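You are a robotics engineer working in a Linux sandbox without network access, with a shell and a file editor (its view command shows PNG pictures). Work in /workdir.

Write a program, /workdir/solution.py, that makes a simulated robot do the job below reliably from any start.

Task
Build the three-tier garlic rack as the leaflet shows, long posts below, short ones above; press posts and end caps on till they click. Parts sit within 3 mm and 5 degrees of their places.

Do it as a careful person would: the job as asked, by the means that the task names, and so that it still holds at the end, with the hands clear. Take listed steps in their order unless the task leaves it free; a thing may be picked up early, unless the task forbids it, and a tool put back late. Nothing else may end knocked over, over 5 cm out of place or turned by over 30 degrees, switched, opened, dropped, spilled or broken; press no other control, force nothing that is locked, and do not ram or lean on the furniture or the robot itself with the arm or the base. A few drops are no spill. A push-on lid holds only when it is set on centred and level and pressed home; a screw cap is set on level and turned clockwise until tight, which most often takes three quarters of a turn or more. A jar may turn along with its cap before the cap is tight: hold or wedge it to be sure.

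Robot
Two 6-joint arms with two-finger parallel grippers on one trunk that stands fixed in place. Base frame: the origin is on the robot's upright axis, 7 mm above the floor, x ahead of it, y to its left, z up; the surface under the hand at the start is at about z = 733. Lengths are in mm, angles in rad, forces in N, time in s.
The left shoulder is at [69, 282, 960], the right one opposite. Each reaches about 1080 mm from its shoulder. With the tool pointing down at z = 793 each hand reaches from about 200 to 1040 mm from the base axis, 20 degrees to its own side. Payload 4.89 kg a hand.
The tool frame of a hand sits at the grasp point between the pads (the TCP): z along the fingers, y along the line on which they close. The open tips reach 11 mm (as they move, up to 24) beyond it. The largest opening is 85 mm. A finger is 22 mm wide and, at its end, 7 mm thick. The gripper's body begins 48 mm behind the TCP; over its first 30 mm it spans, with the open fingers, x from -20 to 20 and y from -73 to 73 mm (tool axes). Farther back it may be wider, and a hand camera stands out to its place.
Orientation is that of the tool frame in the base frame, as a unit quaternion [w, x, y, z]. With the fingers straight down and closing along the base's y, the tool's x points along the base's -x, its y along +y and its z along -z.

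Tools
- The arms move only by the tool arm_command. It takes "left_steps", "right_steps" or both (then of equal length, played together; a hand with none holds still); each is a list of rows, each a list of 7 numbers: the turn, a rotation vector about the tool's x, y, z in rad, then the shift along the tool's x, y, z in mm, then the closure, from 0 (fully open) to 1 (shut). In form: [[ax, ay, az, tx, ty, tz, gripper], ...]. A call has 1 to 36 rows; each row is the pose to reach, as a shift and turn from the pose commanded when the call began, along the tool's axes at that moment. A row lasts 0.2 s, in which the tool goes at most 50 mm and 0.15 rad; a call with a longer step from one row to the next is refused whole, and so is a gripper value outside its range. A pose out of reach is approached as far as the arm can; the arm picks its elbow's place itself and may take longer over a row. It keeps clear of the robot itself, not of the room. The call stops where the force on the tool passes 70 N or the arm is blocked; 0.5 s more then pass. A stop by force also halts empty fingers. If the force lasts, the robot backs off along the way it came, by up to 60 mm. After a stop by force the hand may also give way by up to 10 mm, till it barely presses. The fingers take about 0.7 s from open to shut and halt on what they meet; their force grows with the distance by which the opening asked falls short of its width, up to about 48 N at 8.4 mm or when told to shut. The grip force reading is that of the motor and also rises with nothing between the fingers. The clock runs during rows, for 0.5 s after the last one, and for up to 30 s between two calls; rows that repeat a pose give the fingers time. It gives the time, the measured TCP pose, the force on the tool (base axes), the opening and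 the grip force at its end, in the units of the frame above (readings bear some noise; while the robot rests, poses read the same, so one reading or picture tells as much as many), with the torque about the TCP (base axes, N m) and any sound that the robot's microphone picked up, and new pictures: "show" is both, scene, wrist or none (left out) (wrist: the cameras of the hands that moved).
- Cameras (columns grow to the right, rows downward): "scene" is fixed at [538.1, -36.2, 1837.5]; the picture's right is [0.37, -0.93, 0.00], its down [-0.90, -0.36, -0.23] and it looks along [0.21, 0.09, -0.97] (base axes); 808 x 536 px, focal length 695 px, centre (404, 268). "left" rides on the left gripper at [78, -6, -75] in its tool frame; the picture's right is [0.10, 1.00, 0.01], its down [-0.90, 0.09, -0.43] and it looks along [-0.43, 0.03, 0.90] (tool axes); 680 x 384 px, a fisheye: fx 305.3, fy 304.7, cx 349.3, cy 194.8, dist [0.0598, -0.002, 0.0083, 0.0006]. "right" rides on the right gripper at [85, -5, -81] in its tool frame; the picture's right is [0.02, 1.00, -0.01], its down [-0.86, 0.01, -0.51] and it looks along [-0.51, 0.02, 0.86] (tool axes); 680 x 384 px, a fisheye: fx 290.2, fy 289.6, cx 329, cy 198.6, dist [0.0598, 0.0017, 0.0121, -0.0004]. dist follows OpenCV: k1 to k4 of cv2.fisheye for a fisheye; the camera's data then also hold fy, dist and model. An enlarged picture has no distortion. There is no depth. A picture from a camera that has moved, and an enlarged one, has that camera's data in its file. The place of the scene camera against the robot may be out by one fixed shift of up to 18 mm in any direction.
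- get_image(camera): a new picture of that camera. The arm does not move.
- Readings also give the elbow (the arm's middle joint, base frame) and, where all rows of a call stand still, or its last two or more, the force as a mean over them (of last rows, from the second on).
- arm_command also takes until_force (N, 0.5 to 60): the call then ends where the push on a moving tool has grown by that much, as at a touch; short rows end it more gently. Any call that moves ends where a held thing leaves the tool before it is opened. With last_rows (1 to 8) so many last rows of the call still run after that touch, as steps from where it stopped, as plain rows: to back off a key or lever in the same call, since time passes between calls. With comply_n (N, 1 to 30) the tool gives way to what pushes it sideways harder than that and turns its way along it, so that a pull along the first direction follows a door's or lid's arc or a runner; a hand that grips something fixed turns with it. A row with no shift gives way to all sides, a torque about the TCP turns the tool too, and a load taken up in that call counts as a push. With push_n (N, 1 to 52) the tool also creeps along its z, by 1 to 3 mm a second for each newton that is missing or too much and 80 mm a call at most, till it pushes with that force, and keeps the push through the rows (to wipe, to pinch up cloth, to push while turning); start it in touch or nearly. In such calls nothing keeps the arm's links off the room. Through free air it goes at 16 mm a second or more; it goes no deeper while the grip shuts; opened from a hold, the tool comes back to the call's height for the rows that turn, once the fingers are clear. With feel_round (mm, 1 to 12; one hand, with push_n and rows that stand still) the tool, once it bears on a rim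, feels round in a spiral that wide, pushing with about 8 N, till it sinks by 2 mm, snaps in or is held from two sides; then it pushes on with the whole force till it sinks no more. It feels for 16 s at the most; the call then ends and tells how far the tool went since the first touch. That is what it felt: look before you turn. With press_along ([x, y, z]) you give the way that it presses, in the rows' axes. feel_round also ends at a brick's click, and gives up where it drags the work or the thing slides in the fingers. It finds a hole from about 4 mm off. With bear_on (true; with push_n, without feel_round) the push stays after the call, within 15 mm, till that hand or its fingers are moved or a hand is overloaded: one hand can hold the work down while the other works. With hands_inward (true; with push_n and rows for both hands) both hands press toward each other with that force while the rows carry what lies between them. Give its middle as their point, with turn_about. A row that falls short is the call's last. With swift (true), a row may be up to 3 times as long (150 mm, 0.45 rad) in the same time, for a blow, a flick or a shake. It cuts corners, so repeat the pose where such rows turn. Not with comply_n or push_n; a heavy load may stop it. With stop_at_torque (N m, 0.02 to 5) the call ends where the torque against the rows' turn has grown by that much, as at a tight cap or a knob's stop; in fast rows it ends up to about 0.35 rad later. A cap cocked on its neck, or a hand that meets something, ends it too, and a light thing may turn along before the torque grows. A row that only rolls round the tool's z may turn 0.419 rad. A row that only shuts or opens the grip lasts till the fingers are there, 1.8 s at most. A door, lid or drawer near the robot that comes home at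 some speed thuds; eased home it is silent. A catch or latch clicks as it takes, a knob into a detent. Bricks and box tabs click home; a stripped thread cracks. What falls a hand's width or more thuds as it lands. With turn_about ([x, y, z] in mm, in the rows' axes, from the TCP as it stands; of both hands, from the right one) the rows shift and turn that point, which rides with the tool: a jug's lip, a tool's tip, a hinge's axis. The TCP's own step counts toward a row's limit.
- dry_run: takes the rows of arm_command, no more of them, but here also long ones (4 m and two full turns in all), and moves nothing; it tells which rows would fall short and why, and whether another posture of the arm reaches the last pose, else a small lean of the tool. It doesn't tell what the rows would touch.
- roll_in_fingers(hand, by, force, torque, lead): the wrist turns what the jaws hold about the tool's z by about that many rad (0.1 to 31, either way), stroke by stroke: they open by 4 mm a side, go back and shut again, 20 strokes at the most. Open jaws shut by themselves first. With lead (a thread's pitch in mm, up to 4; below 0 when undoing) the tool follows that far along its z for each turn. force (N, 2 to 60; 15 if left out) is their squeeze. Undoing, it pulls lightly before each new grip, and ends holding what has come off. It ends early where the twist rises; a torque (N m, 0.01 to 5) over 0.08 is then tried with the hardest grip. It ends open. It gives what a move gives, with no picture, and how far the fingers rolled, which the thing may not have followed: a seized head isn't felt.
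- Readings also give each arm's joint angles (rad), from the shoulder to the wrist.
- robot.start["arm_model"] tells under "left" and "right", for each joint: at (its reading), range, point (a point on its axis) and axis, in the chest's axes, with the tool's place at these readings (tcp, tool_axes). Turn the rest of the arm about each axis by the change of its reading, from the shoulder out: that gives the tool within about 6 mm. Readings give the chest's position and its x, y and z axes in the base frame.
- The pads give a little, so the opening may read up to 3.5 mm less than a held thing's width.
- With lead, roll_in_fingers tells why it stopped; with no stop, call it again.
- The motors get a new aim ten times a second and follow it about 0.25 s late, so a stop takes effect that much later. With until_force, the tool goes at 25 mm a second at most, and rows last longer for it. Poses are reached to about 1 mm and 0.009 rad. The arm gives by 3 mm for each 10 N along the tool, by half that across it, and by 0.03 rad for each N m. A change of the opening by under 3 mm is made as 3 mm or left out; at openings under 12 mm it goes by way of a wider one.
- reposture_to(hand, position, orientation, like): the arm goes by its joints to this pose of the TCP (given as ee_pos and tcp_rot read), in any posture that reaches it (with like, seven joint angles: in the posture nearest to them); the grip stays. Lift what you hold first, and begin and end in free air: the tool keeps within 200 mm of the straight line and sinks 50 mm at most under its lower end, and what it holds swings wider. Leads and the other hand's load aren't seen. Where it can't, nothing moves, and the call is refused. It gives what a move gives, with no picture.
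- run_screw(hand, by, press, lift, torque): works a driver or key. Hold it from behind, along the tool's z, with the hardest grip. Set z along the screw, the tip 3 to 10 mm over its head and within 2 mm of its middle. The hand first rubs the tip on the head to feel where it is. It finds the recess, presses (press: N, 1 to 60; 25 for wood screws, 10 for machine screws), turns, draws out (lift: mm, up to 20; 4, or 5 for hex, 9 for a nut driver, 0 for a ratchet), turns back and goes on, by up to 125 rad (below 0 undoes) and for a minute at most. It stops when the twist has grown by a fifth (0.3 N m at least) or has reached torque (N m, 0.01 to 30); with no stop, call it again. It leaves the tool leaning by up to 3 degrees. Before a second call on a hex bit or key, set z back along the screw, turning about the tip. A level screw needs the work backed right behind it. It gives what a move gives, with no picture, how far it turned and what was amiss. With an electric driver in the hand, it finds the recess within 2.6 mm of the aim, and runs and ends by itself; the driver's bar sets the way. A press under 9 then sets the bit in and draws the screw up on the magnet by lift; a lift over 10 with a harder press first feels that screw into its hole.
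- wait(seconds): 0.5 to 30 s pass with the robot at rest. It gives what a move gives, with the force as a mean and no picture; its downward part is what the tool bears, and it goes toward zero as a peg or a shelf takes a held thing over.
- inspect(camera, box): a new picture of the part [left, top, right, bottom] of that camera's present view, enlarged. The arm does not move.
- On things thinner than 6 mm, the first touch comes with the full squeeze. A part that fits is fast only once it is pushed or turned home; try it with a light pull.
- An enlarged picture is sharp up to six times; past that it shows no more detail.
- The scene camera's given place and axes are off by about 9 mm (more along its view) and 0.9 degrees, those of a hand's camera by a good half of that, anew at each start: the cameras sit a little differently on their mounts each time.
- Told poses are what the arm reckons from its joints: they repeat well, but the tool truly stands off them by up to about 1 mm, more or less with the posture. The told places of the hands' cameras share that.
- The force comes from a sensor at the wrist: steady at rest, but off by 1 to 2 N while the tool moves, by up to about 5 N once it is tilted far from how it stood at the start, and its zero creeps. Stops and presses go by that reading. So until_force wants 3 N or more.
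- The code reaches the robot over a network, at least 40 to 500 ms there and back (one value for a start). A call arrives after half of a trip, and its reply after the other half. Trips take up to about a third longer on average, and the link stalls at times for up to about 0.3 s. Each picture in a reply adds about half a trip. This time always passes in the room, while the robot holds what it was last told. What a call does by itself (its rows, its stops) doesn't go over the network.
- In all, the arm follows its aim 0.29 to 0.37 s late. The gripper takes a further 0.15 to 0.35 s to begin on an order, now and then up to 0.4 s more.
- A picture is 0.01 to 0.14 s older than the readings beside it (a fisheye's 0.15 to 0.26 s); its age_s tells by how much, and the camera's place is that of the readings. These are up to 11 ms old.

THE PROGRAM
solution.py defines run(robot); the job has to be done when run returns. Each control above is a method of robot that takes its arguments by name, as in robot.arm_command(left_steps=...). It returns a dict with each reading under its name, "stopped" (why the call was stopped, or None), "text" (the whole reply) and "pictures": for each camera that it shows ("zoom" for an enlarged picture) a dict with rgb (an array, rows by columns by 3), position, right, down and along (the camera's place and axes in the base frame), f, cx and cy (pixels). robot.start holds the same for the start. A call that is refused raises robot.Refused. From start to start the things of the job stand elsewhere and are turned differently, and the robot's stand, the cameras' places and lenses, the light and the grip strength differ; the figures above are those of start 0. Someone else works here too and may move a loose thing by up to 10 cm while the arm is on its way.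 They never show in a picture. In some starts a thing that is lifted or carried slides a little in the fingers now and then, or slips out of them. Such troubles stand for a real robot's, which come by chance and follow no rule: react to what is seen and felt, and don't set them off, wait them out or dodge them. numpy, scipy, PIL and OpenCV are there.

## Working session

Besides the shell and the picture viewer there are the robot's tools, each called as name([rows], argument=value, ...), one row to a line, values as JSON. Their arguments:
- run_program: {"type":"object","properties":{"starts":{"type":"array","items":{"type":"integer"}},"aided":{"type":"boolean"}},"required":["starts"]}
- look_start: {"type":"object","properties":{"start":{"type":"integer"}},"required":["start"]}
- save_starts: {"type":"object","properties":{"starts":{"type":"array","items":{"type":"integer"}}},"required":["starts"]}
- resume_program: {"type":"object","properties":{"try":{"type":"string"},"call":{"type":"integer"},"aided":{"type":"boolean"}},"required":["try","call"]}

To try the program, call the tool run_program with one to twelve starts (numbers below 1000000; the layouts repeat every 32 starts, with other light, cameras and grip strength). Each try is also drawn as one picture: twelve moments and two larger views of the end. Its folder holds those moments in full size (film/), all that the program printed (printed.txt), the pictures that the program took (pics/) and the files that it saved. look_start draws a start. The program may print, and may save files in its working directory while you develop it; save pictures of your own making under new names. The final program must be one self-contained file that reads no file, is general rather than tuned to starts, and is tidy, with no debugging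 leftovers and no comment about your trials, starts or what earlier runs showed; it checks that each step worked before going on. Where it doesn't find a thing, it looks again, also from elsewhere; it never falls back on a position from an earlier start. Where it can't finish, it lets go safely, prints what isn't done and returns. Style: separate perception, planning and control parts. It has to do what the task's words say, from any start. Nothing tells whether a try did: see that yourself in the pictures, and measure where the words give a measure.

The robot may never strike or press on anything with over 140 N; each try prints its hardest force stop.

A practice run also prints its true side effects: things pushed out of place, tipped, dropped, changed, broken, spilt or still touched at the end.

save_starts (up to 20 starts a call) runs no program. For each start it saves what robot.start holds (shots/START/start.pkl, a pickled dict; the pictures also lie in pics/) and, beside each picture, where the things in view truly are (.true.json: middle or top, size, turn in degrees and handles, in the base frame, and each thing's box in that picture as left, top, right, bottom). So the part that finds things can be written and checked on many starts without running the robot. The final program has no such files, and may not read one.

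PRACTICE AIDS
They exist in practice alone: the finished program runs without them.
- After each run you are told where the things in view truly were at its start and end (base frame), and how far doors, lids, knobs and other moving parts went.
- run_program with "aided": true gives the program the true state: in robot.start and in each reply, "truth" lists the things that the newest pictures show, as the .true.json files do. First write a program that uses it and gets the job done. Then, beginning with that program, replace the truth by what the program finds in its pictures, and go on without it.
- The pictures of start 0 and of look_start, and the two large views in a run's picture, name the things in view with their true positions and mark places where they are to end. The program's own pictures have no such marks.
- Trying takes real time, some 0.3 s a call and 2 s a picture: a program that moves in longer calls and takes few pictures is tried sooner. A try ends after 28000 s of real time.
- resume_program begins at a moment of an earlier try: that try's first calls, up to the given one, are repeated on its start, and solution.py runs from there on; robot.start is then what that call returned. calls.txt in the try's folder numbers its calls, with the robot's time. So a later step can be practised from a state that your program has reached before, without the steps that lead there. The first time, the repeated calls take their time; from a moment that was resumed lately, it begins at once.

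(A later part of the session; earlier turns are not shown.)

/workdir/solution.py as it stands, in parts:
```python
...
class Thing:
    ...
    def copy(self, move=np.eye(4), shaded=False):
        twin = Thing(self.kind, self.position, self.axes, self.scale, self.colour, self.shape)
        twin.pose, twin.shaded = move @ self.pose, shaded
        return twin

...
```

run_program(starts=[448,449,450,451,452,453,454,455,456,457,458,459])

```text
start 448: the program ran to its end; ended at 508 s after 232 calls; force stops 0; side effects: none; picture: runs/028_start448/film.png
truly, at the start (base frame, mm): green basket middle [833.0, -47.0, 758.0], turned -4.0 degrees; yellow basket middle [735.0, 324.0, 758.0], turned -143.0 degrees; red basket middle [761.0, -353.0, 758.0], turned -128.0 degrees; long post middle [729.0, 38.0, 778.0], turned 15.0 degrees; long post middle [724.0, -174.0, 778.0], turned 27.0 degrees; long post middle [836.0, 118.0, 778.0], turned -36.0 degrees; long post middle [821.0, -237.0, 778.0], turned -14.0 degrees; short post middle [662.0, -250.0, 766.0], turned 14.0 degrees; short post middle [703.0, -120.0, 766.0], turned 7.0 degrees; short post middle [768.0, 92.0, 766.0], turned 15.0 degrees; short post middle [797.0, 125.0, 766.0], turned -27.0 degrees; end cap middle [684.0, 122.0, 743.0], turned -15.0 degrees; end cap middle [621.0, -55.0, 743.0], turned 5.0 degrees; end cap middle [646.0, -2.0, 743.0], turned 15.0 degrees; end cap middle [663.0, -104.0, 743.0], turned 24.0 degrees; leaflet middle [1032.0, 337.0, 867.0], turned -78.0 degrees
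truly, at the end (base frame, mm): green basket middle [837.0, -45.0, 758.0], turned -5.0 degrees; yellow basket middle [838.0, -45.0, 879.0], turned 175.0 degrees; red basket middle [838.0, -45.0, 977.0], turned 175.0 degrees; long post middle [911.0, -109.0, 818.0], turned 55.0 degrees; long post middle [920.0, 6.0, 818.0], turned 38.0 degrees; long post middle [764.0, 18.0, 818.0], turned -40.0 degrees; long post middle [754.0, -96.0, 818.0], turned -4.0 degrees; short post middle [755.0, -96.0, 928.0], turned 24.0 degrees; short post middle [920.0, 6.0, 928.0], turned 17.0 degrees; short post middle [764.0, 19.0, 928.0], turned -50.0 degrees; short post middle [911.0, -108.0, 928.0], turned -46.0 degrees; end cap middle [765.0, 18.0, 1002.0], turned -49.0 degrees; end cap middle [921.0, 6.0, 1002.0], turned 1.0 degrees; end cap middle [755.0, -96.0, 1002.0], turned 26.0 degrees; end cap middle [912.0, -109.0, 1002.0], turned 34.0 degrees
The rack is built.

start 449: the program ran to its end; ended at 526 s after 245 calls; force stops 0; side effects: none; picture: runs/028_start449/film.png
truly, at the start (base frame, mm): green basket middle [805.0, -31.0, 776.0], turned -172.0 degrees; red basket middle [724.0, -348.0, 776.0], turned 90.0 degrees; yellow basket middle [738.0, 395.0, 776.0], turned 32.0 degrees; long post middle [760.0, 161.0, 798.0], turned -10.0 degrees; long post middle [843.0, -184.0, 798.0], turned -37.0 degrees; long post middle [922.0, 94.0, 798.0], turned 22.0 degrees; long post middle [733.0, -209.0, 798.0], turned 18.0 degrees; short post middle [603.0, -190.0, 785.0], turned -17.0 degrees; short post middle [756.0, -180.0, 785.0], turned 1.0 degrees; short post middle [702.0, 149.0, 785.0], turned -19.0 degrees; short post middle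 [667.0, 129.0, 785.0], turned 3.0 degrees; end cap middle [636.0, 52.0, 760.0], turned 78.0 degrees; end cap middle [611.0, 3.0, 760.0], turned 69.0 degrees; end cap middle [615.0, -60.0, 760.0], turned -32.0 degrees; end cap middle [614.0, -111.0, 760.0], turned -21.0 degrees; leaflet middle [970.0, 352.0, 876.0], turned -93.0 degrees
truly, at the end (base frame, mm): green basket middle [805.0, -31.0, 776.0], turned -172.0 degrees; red basket middle [805.0, -31.0, 904.0], turned -172.0 degrees; yellow basket middle [805.0, -31.0, 1008.0], turned 8.0 degrees; long post middle [896.0, -80.0, 840.0], turned -32.0 degrees; long post middle [715.0, 18.0, 840.0], turned -14.0 degrees; long post middle [880.0, 40.0, 840.0], turned -30.0 degrees; long post middle [731.0, -102.0, 840.0], turned -5.0 degrees; short post middle [731.0, -102.0, 956.0], turned -25.0 degrees; short post middle [879.0, 40.0, 956.0], turned -8.0 degrees; short post middle [895.0, -80.0, 956.0], turned -41.0 degrees; short post middle [715.0, 18.0, 956.0], turned -5.0 degrees; end cap middle [895.0, -81.0, 1035.0], turned 74.0 degrees; end cap middle [731.0, -103.0, 1035.0], turned 90.0 degrees; end cap middle [879.0, 40.0, 1035.0], turned -15.0 degrees; end cap middle [715.0, 18.0, 1035.0], turned -37.0 degrees
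The rack is built.

start 450: the program ran to its end; ended at 548 s after 227 calls; force stops 0; side effects: none; picture: runs/028_start450/film.png
truly, at the start (base frame, mm): green basket middle [867.0, 76.0, 759.0], turned 138.0 degrees; yellow basket middle [1043.0, -276.0, 759.0], turned 178.0 degrees; red basket middle [731.0, 456.0, 759.0], turned 92.0 degrees; long post middle [711.0, 183.0, 781.0], turned -17.0 degrees; long post middle [860.0, -121.0, 781.0], turned 47.0 degrees; long post middle [855.0, 273.0, 781.0], turned -10.0 degrees; long post middle [796.0, -94.0, 781.0], turned 34.0 degrees; short post middle [699.0, -85.0, 768.0], turned 2.0 degrees; short post middle [757.0, 226.0, 768.0], turned 46.0 degrees; short post middle [793.0, 252.0, 768.0], turned -30.0 degrees; short post middle [977.0, -109.0, 741.0], turned -163.0 degrees; end cap middle [683.0, 125.0, 742.0], turned 28.0 degrees; end cap middle [684.0, 51.0, 742.0], turned 23.0 degrees; end cap middle [707.0, -8.0, 742.0], turned 30.0 degrees; end cap middle [727.0, -47.0, 742.0], turned -2.0 degrees
truly, at the end (base frame, mm): green basket middle [869.0, 78.0, 759.0], turned 138.0 degrees; yellow basket middle [869.0, 77.0, 894.0], turned 138.0 degrees; red basket middle [870.0, 78.0, 1002.0], turned -42.0 degrees; long post middle [847.0, 183.0, 826.0], turned -14.0 degrees; long post middle [761.0, 89.0, 826.0], turned 65.0 degrees; long post middle [976.0, 66.0, 826.0], turned -22.0 degrees; long post middle [890.0, -28.0, 826.0], turned 37.0 degrees; short post middle [848.0, 183.0, 948.0], turned 20.0 degrees; short post middle [762.0, 89.0, 948.0], turned 34.0 degrees; short post middle [977.0, 66.0, 948.0], turned -73.0 degrees; short post middle [890.0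, -29.0, 948.0], turned 108.0 degrees; end cap middle [977.0, 66.0, 1030.0], turned 31.0 degrees; end cap middle [891.0, -28.0, 1030.0], turned -3.0 degrees; end cap middle [763.0, 89.0, 1030.0], turned 63.0 degrees; end cap middle [849.0, 183.0, 1030.0], turned -44.0 degrees
The rack is built.

start 451: the program ran to its end; ended at 598 s after 259 calls; force stops 0; side effects: none; picture: runs/028_start451/film.png
truly, at the start (base frame, mm): green basket middle [990.0, 90.0, 763.0], turned 42.0 degrees; yellow basket middle [857.0, -235.0, 763.0], turned -84.0 degrees; red basket middle [817.0, 521.0, 763.0], turned -129.0 degrees; long post middle [769.0, -48.0, 786.0], turned 4.0 degrees; long post middle [848.0, 18.0, 786.0], turned -17.0 degrees; long post middle [830.0, 233.0, 786.0], turned -9.0 degrees; long post middle [896.0, 274.0, 786.0], turned 0.0 degrees; short post middle [806.0, 67.0, 773.0], turned -16.0 degrees; short post middle [889.0, 322.0, 773.0], turned 28.0 degrees; short post middle [778.0, 131.0, 773.0], turned -17.0 degrees; short post middle [822.0, -87.0, 773.0], turned -1.0 degrees; end cap middle [748.0, 214.0, 747.0], turned 2.0 degrees; end cap middle [713.0, 86.0, 747.0], turned 97.0 degrees; end cap middle [742.0, 38.0, 747.0], turned -133.0 degrees; end cap middle [736.0, -9.0, 747.0], turned -151.0 degrees
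truly, at the end (base frame, mm): green basket middle [874.0, 149.0, 763.0], turned -30.0 degrees; yellow basket middle [875.0, 149.0, 898.0], turned 150.0 degrees; red basket middle [875.0, 149.0, 1007.0], turned 150.0 degrees; long post middle [831.0, 248.0, 831.0], turned 34.0 degrees; long post middle [918.0, 50.0, 831.0], turned -16.0 degrees; long post middle [767.0, 137.0, 831.0], turned -23.0 degrees; long post middle [982.0, 161.0, 831.0], turned 15.0 degrees; short post middle [982.0, 161.0, 952.0], turned -75.0 degrees; short post middle [767.0, 138.0, 952.0], turned 13.0 degrees; short post middle [831.0, 248.0, 952.0], turned -1.0 degrees; short post middle [918.0, 51.0, 952.0], turned 14.0 degrees; end cap middle [919.0, 50.0, 1035.0], turned 1.0 degrees; end cap middle [983.0, 161.0, 1035.0], turned 111.0 degrees; end cap middle [832.0, 248.0, 1035.0], turned 167.0 degrees; end cap middle [768.0, 138.0, 1035.0], turned -60.0 degrees
The rack is built.

start 452: the program ran to its end; ended at 779 s after 323 calls; force stops 0; side effects: none; picture: runs/028_start452/film.png
truly, at the start (base frame, mm): green basket middle [864.0, 3.0, 773.0], turned -167.0 degrees; red basket middle [762.0, 377.0, 773.0], turned -162.0 degrees; yellow basket middle [883.0, -349.0, 773.0], turned -8.0 degrees; long post middle [781.0, 224.0, 795.0], turned -7.0 degrees; long post middle [972.0, -143.0, 795.0], turned -3.0 degrees; long post middle [743.0, -121.0, 795.0], turned 0.0 degrees; long post middle [779.0, 167.0, 795.0], turned -36.0 degrees; short post middle [850.0, 156.0, 782.0], turned 48.0 degrees; short post middle [883.0, -205.0, 782.0], turned 20.0 degrees; short post middle [838.0, -126.0, 782.0], turned 1.0 degrees; short post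 middle [855.0, 230.0, 782.0], turned -19.0 degrees; end cap middle [844.0, 103.0, 758.0], turned 42.0 degrees; end cap middle [690.0, 75.0, 758.0], turned 28.0 degrees; end cap middle [720.0, -31.0, 758.0], turned 20.0 degrees; end cap middle [789.0, -118.0, 758.0], turned 20.0 degrees
truly, at the end (base frame, mm): green basket middle [863.0, 3.0, 773.0], turned -169.0 degrees; red basket middle [863.0, 3.0, 901.0], turned -169.0 degrees; yellow basket middle [864.0, 4.0, 1003.0], turned 11.0 degrees; long post middle [770.0, 46.0, 837.0], turned -122.0 degrees; long post middle [956.0, -40.0, 837.0], turned 20.0 degrees; long post middle [794.0, -72.0, 837.0], turned -3.0 degrees; long post middle [932.0, 79.0, 837.0], turned -85.0 degrees; short post middle [771.0, 46.0, 952.0], turned 45.0 degrees; short post middle [794.0, -72.0, 952.0], turned 32.0 degrees; short post middle [956.0, -40.0, 952.0], turned -48.0 degrees; short post middle [932.0, 78.0, 952.0], turned -37.0 degrees; end cap middle [933.0, 79.0, 1030.0], turned 68.0 degrees; end cap middle [795.0, -72.0, 1030.0], turned 55.0 degrees; end cap middle [771.0, 46.0, 1030.0], turned 16.0 degrees; end cap middle [956.0, -39.0, 1030.0], turned -107.0 degrees
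Looking again: the long post slipped out of the fingers.
Looking again: the long post slipped out of the fingers.
Looking again: the cap slipped out of the fingers.
The rack is built.

start 453: the program ran to its end; ended at 618 s after 287 calls; force stops 0; side effects: none; picture: runs/028_start453/film.png
truly, at the start (base frame, mm): green basket middle [837.0, -14.0, 771.0], turned -125.0 degrees; yellow basket middle [732.0, 317.0, 771.0], turned -102.0 degrees; red basket middle [964.0, -367.0, 771.0], turned 60.0 degrees; long post middle [747.0, -166.0, 793.0], turned 11.0 degrees; long post middle [903.0, -158.0, 793.0], turned -14.0 degrees; long post middle [712.0, 169.0, 793.0], turned -12.0 degrees; long post middle [676.0, -174.0, 793.0], turned -5.0 degrees; short post middle [806.0, -204.0, 780.0], turned -31.0 degrees; short post middle [645.0, 132.0, 780.0], turned 7.0 degrees; short post middle [773.0, 109.0, 780.0], turned -3.0 degrees; short post middle [832.0, 170.0, 780.0], turned -29.0 degrees; end cap middle [682.0, 85.0, 756.0], turned 144.0 degrees; end cap middle [662.0, 16.0, 756.0], turned 138.0 degrees; end cap middle [680.0, -31.0, 756.0], turned -8.0 degrees; end cap middle [656.0, -91.0, 756.0], turned -13.0 degrees
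truly, at the end (base frame, mm): green basket middle [838.0, -15.0, 771.0], turned -126.0 degrees; yellow basket middle [839.0, -15.0, 900.0], turned -126.0 degrees; red basket middle [839.0, -15.0, 1003.0], turned 54.0 degrees; long post middle [936.0, 17.0, 836.0], turned 20.0 degrees; long post middle [839.0, -117.0, 836.0], turned -20.0 degrees; long post middle [838.0, 88.0, 836.0], turned -18.0 degrees; long post middle [741.0, -46.0, 836.0], turned 5.0 degrees; short post middle [839.0, -117.0, 951.0], turned -22.0 degrees; short post middle [741.0, -46.0, 951.0], turned 1.0 degrees; short post middle [937.0, 17.0, 951.0], turned 6.0 degrees; short post middle [839.0, 88.0, 951.0], turned -20.0 degrees; end cap middle [840.0, -117.0, 1030.0], turned 117.0 degrees; end cap middle [742.0, -46.0, 1030.0], turned 117.0 degrees; end cap middle [937.0, 17.0, 1030.0], turned 1.0 degrees; end cap middle [839.0, 88.0, 1030.0], turned 25.0 degrees
Looking again: the fingers didn't close on the red basket.
The rack is built.

start 454: the program ran to its end; ended at 601 s after 239 calls; force stops 0; side effects: none; picture: runs/028_start454/film.png
truly, at the start (base frame, mm): green basket middle [857.0, 94.0, 759.0], turned -39.0 degrees; red basket middle [802.0, 470.0, 759.0], turned -171.0 degrees; yellow basket middle [825.0, -281.0, 759.0], turned -149.0 degrees; long post middle [687.0, -116.0, 782.0], turned 41.0 degrees; long post middle [789.0, 246.0, 782.0], turned 26.0 degrees; long post middle [934.0, -102.0, 782.0], turned -11.0 degrees; long post middle [902.0, 229.0, 782.0], turned -3.0 degrees; short post middle [680.0, 272.0, 769.0], turned 18.0 degrees; short post middle [733.0, -98.0, 769.0], turned 16.0 degrees; short post middle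 [822.0, -115.0, 769.0], turned -9.0 degrees; short post middle [845.0, 235.0, 769.0], turned 39.0 degrees; end cap middle [740.0, 275.0, 743.0], turned 72.0 degrees; end cap middle [677.0, 135.0, 743.0], turned 20.0 degrees; end cap middle [684.0, 72.0, 743.0], turned 91.0 degrees; end cap middle [691.0, -35.0, 743.0], turned 64.0 degrees
truly, at the end (base frame, mm): green basket middle [857.0, 94.0, 759.0], turned -39.0 degrees; red basket middle [858.0, 93.0, 895.0], turned 141.0 degrees; yellow basket middle [858.0, 93.0, 1004.0], turned -39.0 degrees; long post middle [749.0, 99.0, 827.0], turned 47.0 degrees; long post middle [966.0, 89.0, 827.0], turned 3.0 degrees; long post middle [886.0, -11.0, 827.0], turned -5.0 degrees; long post middle [829.0, 199.0, 827.0], turned -12.0 degrees; short post middle [829.0, 198.0, 950.0], turned 9.0 degrees; short post middle [749.0, 98.0, 950.0], turned 38.0 degrees; short post middle [886.0, -12.0, 950.0], turned -2.0 degrees; short post middle [966.0, 89.0, 950.0], turned 135.0 degrees; end cap middle [830.0, 198.0, 1033.0], turned -12.0 degrees; end cap middle [967.0, 88.0, 1033.0], turned 27.0 degrees; end cap middle [887.0, -12.0, 1033.0], turned 98.0 degrees; end cap middle [750.0, 97.0, 1033.0], turned 101.0 degrees
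Looking again: the fingers didn't close on the red basket.
The rack is built.

start 455: the program ran to its end; ended at 593 s after 225 calls; force stops 0; side effects: none; picture: runs/028_start455/film.png
truly, at the start (base frame, mm): green basket middle [853.0, -41.0, 765.0], turned -62.0 degrees; red basket middle [898.0, -422.0, 765.0], turned -96.0 degrees; yellow basket middle [910.0, 362.0, 765.0], turned -53.0 degrees; long post middle [839.0, 193.0, 787.0], turned 29.0 degrees; long post middle [779.0, -175.0, 787.0], turned -18.0 degrees; long post middle [684.0, -158.0, 787.0], turned -21.0 degrees; long post middle [877.0, -198.0, 787.0], turned -58.0 degrees; short post middle [713.0, 210.0, 774.0], turned -12.0 degrees; short post middle [736.0, -205.0, 774.0], turned -16.0 degrees; short post middle [984.0, 145.0, 774.0], turned 3.0 degrees; short post middle [761.0, 187.0, 774.0], turned -7.0 degrees; end cap middle [702.0, 87.0, 748.0], turned 112.0 degrees; end cap middle [708.0, 36.0, 748.0], turned 178.0 degrees; end cap middle [702.0, -33.0, 748.0], turned -143.0 degrees; end cap middle [677.0, -64.0, 748.0], turned -10.0 degrees
truly, at the end (base frame, mm): green basket middle [852.0, -40.0, 765.0], turned -62.0 degrees; red basket middle [852.0, -40.0, 898.0], turned -62.0 degrees; yellow basket middle [852.0, -40.0, 1005.0], turned -62.0 degrees; long post middle [757.0, 7.0, 831.0], turned 12.0 degrees; long post middle [948.0, -87.0, 831.0], turned -19.0 degrees; long post middle [868.0, 65.0, 831.0], turned -8.0 degrees; long post middle [837.0, -146.0, 831.0], turned -45.0 degrees; short post middle [948.0, -87.0, 952.0], turned -15.0 degrees; short post middle [836.0, -146.0, 952.0], turned -3.0 degrees; short post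 middle [868.0, 65.0, 952.0], turned 1.0 degrees; short post middle [757.0, 7.0, 952.0], turned -10.0 degrees; end cap middle [756.0, 6.0, 1033.0], turned 110.0 degrees; end cap middle [948.0, -87.0, 1033.0], turned -79.0 degrees; end cap middle [868.0, 65.0, 1033.0], turned -114.0 degrees; end cap middle [837.0, -146.0, 1033.0], turned 33.0 degrees
The rack is built.

start 456: the program ran to its end; ended at 618 s after 238 calls; force stops 0; side effects: none; picture: runs/028_start456/film.png
truly, at the start (base frame, mm): green basket middle [827.0, 74.0, 763.0], turned -85.0 degrees; red basket middle [814.0, -313.0, 763.0], turned 176.0 degrees; yellow basket middle [749.0, 454.0, 763.0], turned -126.0 degrees; long post middle [627.0, 223.0, 786.0], turned 28.0 degrees; long post middle [681.0, 226.0, 786.0], turned -10.0 degrees; long post middle [767.0, 217.0, 786.0], turned 14.0 degrees; long post middle [877.0, 243.0, 786.0], turned 44.0 degrees; short post middle [801.0, -137.0, 773.0], turned 44.0 degrees; short post middle [726.0, -122.0, 773.0], turned 22.0 degrees; short post middle [815.0, -55.0, 773.0], turned -9.0 degrees; short post middle [816.0, -97.0, 773.0], turned -8.0 degrees; end cap middle [664.0, 148.0, 747.0], turned 151.0 degrees; end cap middle [648.0, 54.0, 747.0], turned 171.0 degrees; end cap middle [700.0, -61.0, 747.0], turned -72.0 degrees; end cap middle [666.0, 10.0, 747.0], turned -8.0 degrees
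truly, at the end (base frame, mm): green basket middle [828.0, 74.0, 763.0], turned -85.0 degrees; red basket middle [828.0, 74.0, 897.0], turned -85.0 degrees; yellow basket middle [829.0, 74.0, 1005.0], turned 95.0 degrees; long post middle [772.0, -18.0, 830.0], turned 3.0 degrees; long post middle [757.0, 155.0, 830.0], turned -19.0 degrees; long post middle [898.0, -7.0, 830.0], turned 5.0 degrees; long post middle [883.0, 165.0, 830.0], turned 35.0 degrees; short post middle [773.0, -17.0, 951.0], turned 49.0 degrees; short post middle [884.0, 166.0, 951.0], turned 42.0 degrees; short post middle [758.0, 155.0, 951.0], turned -79.0 degrees; short post middle [899.0, -6.0, 951.0], turned -63.0 degrees; end cap middle [900.0, -6.0, 1033.0], turned 156.0 degrees; end cap middle [885.0, 166.0, 1033.0], turned 161.0 degrees; end cap middle [774.0, -17.0, 1033.0], turned -37.0 degrees; end cap middle [759.0, 155.0, 1033.0], turned -11.0 degrees
Looking again: the fingers didn't close on the cap.
The rack is built.

start 457: the program ran to its end; ended at 456 s after 208 calls; force stops 0; side effects: none; picture: runs/028_start457/film.png
truly, at the start (base frame, mm): green basket middle [890.0, -104.0, 777.0], turned 68.0 degrees; red basket middle [865.0, 223.0, 777.0], turned 64.0 degrees; yellow basket middle [787.0, -496.0, 777.0], turned -100.0 degrees; long post middle [750.0, -60.0, 800.0], turned -12.0 degrees; long post middle [819.0, 69.0, 800.0], turned -39.0 degrees; long post middle [704.0, -247.0, 800.0], turned 26.0 degrees; long post middle [750.0, -303.0, 800.0], turned 6.0 degrees; short post middle [703.0, -301.0, 787.0], turned 6.0 degrees; short post middle [722.0, -214.0, 787.0], turned -17.0 degrees; short post middle [749.0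, 61.0, 787.0], turned 4.0 degrees; short post middle [899.0, 49.0, 787.0], turned -20.0 degrees; end cap middle [776.0, 0.0, 760.0], turned 16.0 degrees; end cap middle [688.0, 4.0, 760.0], turned -16.0 degrees; end cap middle [724.0, -110.0, 760.0], turned 16.0 degrees; end cap middle [701.0, -62.0, 760.0], turned 4.0 degrees
truly, at the end (base frame, mm): green basket middle [892.0, -102.0, 777.0], turned 68.0 degrees; red basket middle [893.0, -102.0, 913.0], turned 68.0 degrees; yellow basket middle [893.0, -102.0, 1022.0], turned 68.0 degrees; long post middle [985.0, -45.0, 845.0], turned -8.0 degrees; long post middle [866.0, 3.0, 845.0], turned -46.0 degrees; long post middle [799.0, -159.0, 845.0], turned -11.0 degrees; long post middle [918.0, -208.0, 845.0], turned 13.0 degrees; short post middle [919.0, -208.0, 968.0], turned 13.0 degrees; short post middle [800.0, -159.0, 968.0], turned -9.0 degrees; short post middle [985.0, -45.0, 968.0], turned -18.0 degrees; short post middle [866.0, 3.0, 968.0], turned 33.0 degrees; end cap middle [919.0, -208.0, 1051.0], turned 8.0 degrees; end cap middle [801.0, -159.0, 1051.0], turned -23.0 degrees; end cap middle [867.0, 4.0, 1051.0], turned 38.0 degrees; end cap middle [986.0, -45.0, 1051.0], turned 24.0 degrees
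The rack is built.

start 458: the program ran to its end; ended at 702 s after 280 calls; force stops 0; side effects: none; picture: runs/028_start458/film.png
truly, at the start (base frame, mm): green basket middle [882.0, -53.0, 756.0], turned 176.0 degrees; red basket middle [858.0, 306.0, 756.0], turned -70.0 degrees; yellow basket middle [795.0, -319.0, 756.0], turned 176.0 degrees; long post middle [828.0, 93.0, 776.0], turned -4.0 degrees; long post middle [835.0, -153.0, 776.0], turned -18.0 degrees; long post middle [941.0, 150.0, 776.0], turned -49.0 degrees; long post middle [693.0, -195.0, 776.0], turned -56.0 degrees; short post middle [676.0, -115.0, 764.0], turned 3.0 degrees; short post middle [800.0, 174.0, 764.0], turned 4.0 degrees; short post middle [985.0, -141.0, 764.0], turned -1.0 degrees; short post middle [855.0, 69.0, 764.0], turned -5.0 degrees; end cap middle [725.0, 133.0, 741.0], turned -24.0 degrees; end cap middle [704.0, 7.0, 741.0], turned 32.0 degrees; end cap middle [798.0, -197.0, 741.0], turned -95.0 degrees; end cap middle [730.0, -136.0, 741.0], turned 49.0 degrees
truly, at the end (base frame, mm): green basket middle [885.0, -52.0, 756.0], turned 176.0 degrees; red basket middle [885.0, -52.0, 875.0], turned -4.0 degrees; yellow basket middle [886.0, -52.0, 971.0], turned 176.0 degrees; long post middle [812.0, 9.0, 815.0], turned 8.0 degrees; long post middle [958.0, -113.0, 815.0], turned -21.0 degrees; long post middle [965.0, -1.0, 815.0], turned -53.0 degrees; long post middle [804.0, -103.0, 815.0], turned -60.0 degrees; short post middle [805.0, -103.0, 923.0], turned -1.0 degrees; short post middle [812.0, 10.0, 923.0], turned 0.0 degrees; short post middle [958.0, -113.0, 923.0], turned 42.0 degrees; short post middle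 [966.0, -1.0, 923.0], turned 65.0 degrees; end cap middle [958.0, -113.0, 996.0], turned -124.0 degrees; end cap middle [966.0, -1.0, 996.0], turned 29.0 degrees; end cap middle [805.0, -102.0, 996.0], turned -54.0 degrees; end cap middle [813.0, 10.0, 996.0], turned 30.0 degrees
Looking again: the cap slipped out of the fingers.
The rack is built.

start 459: the program ran to its end; ended at 598 s after 256 calls; force stops 0; side effects: none; picture: runs/028_start459/film.png
truly, at the start (base frame, mm): green basket middle [873.0, -123.0, 774.0], turned -98.0 degrees; red basket middle [899.0, -458.0, 774.0], turned 149.0 degrees; yellow basket middle [877.0, 223.0, 774.0], turned 49.0 degrees; long post middle [711.0, 71.0, 797.0], turned 1.0 degrees; long post middle [886.0, 81.0, 797.0], turned -11.0 degrees; long post middle [810.0, -242.0, 797.0], turned 36.0 degrees; long post middle [753.0, -234.0, 797.0], turned -10.0 degrees; short post middle [995.0, -73.0, 783.0], turned 19.0 degrees; short post middle [688.0, -306.0, 783.0], turned -22.0 degrees; short post middle [926.0, -279.0, 756.0], turned 105.0 degrees; short post middle [962.0, 3.0, 783.0], turned 29.0 degrees; end cap middle [801.0, 48.0, 757.0], turned -154.0 degrees; end cap middle [714.0, -20.0, 757.0], turned -75.0 degrees; end cap middle [684.0, -109.0, 757.0], turned 117.0 degrees; end cap middle [690.0, -192.0, 757.0], turned -9.0 degrees
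truly, at the end (base frame, mm): green basket middle [874.0, -122.0, 774.0], turned -99.0 degrees; red basket middle [874.0, -122.0, 909.0], turned -99.0 degrees; yellow basket middle [875.0, -122.0, 1017.0], turned 81.0 degrees; long post middle [950.0, -46.0, 841.0], turned -8.0 degrees; long post middle [824.0, -26.0, 841.0], turned -20.0 degrees; long post middle [797.0, -198.0, 841.0], turned 42.0 degrees; long post middle [923.0, -218.0, 841.0], turned -4.0 degrees; short post middle [798.0, -198.0, 963.0], turned 41.0 degrees; short post middle [924.0, -217.0, 963.0], turned -16.0 degrees; short post middle [951.0, -46.0, 963.0], turned 112.0 degrees; short post middle [825.0, -26.0, 963.0], turned 50.0 degrees; end cap middle [951.0, -46.0, 1045.0], turned -133.0 degrees; end cap middle [826.0, -26.0, 1045.0], turned -54.0 degrees; end cap middle [924.0, -217.0, 1045.0], turned 124.0 degrees; end cap middle [799.0, -198.0, 1045.0], turned 12.0 degrees
The rack is built.
```

```bash
cd /workdir && cmp solution.py runs/028_start448/solution.py && echo same && python - <<'E'
import cv2,numpy as np
ims=[]
for s in range(448,460):
    im=cv2.imread(f'runs/028_start{s}/film.png')[600:1000,:640].copy()
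    cv2.putText(im,str(s),(25,385),0,.9,(0,255,255),2); ims.append(im)
cv2.imwrite('dev/ends.png',np.vstack([np.hstack(ims[i:i+3]) for i in range(0,12,3)]))
E
```

```text
same
```

View /workdir/dev/ends.png

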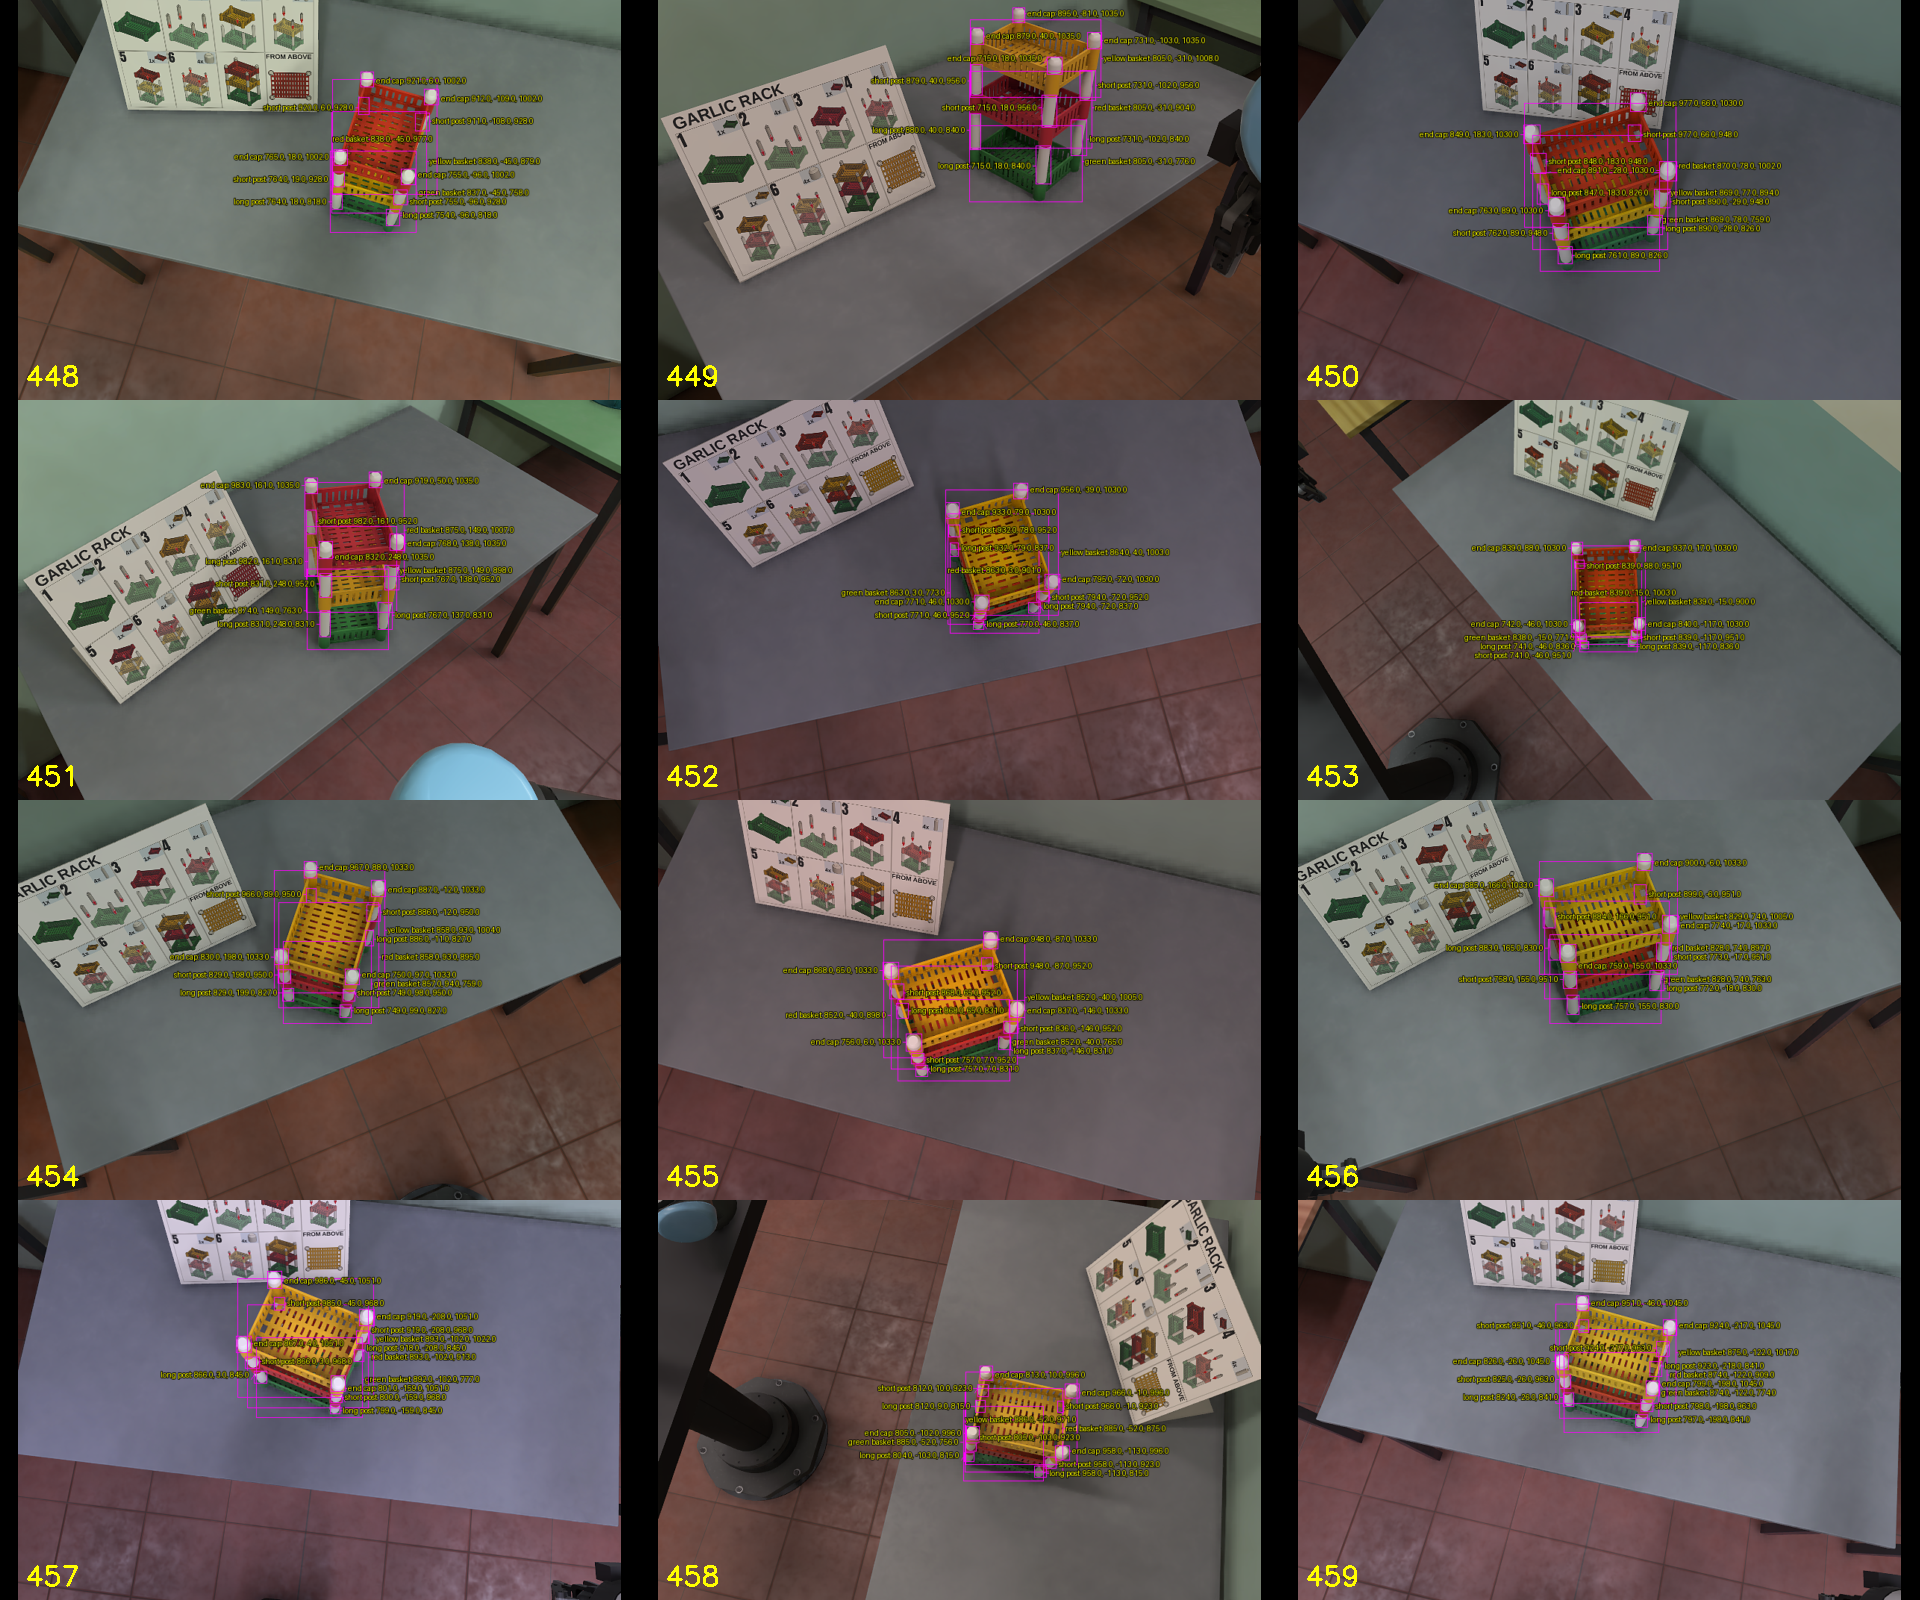

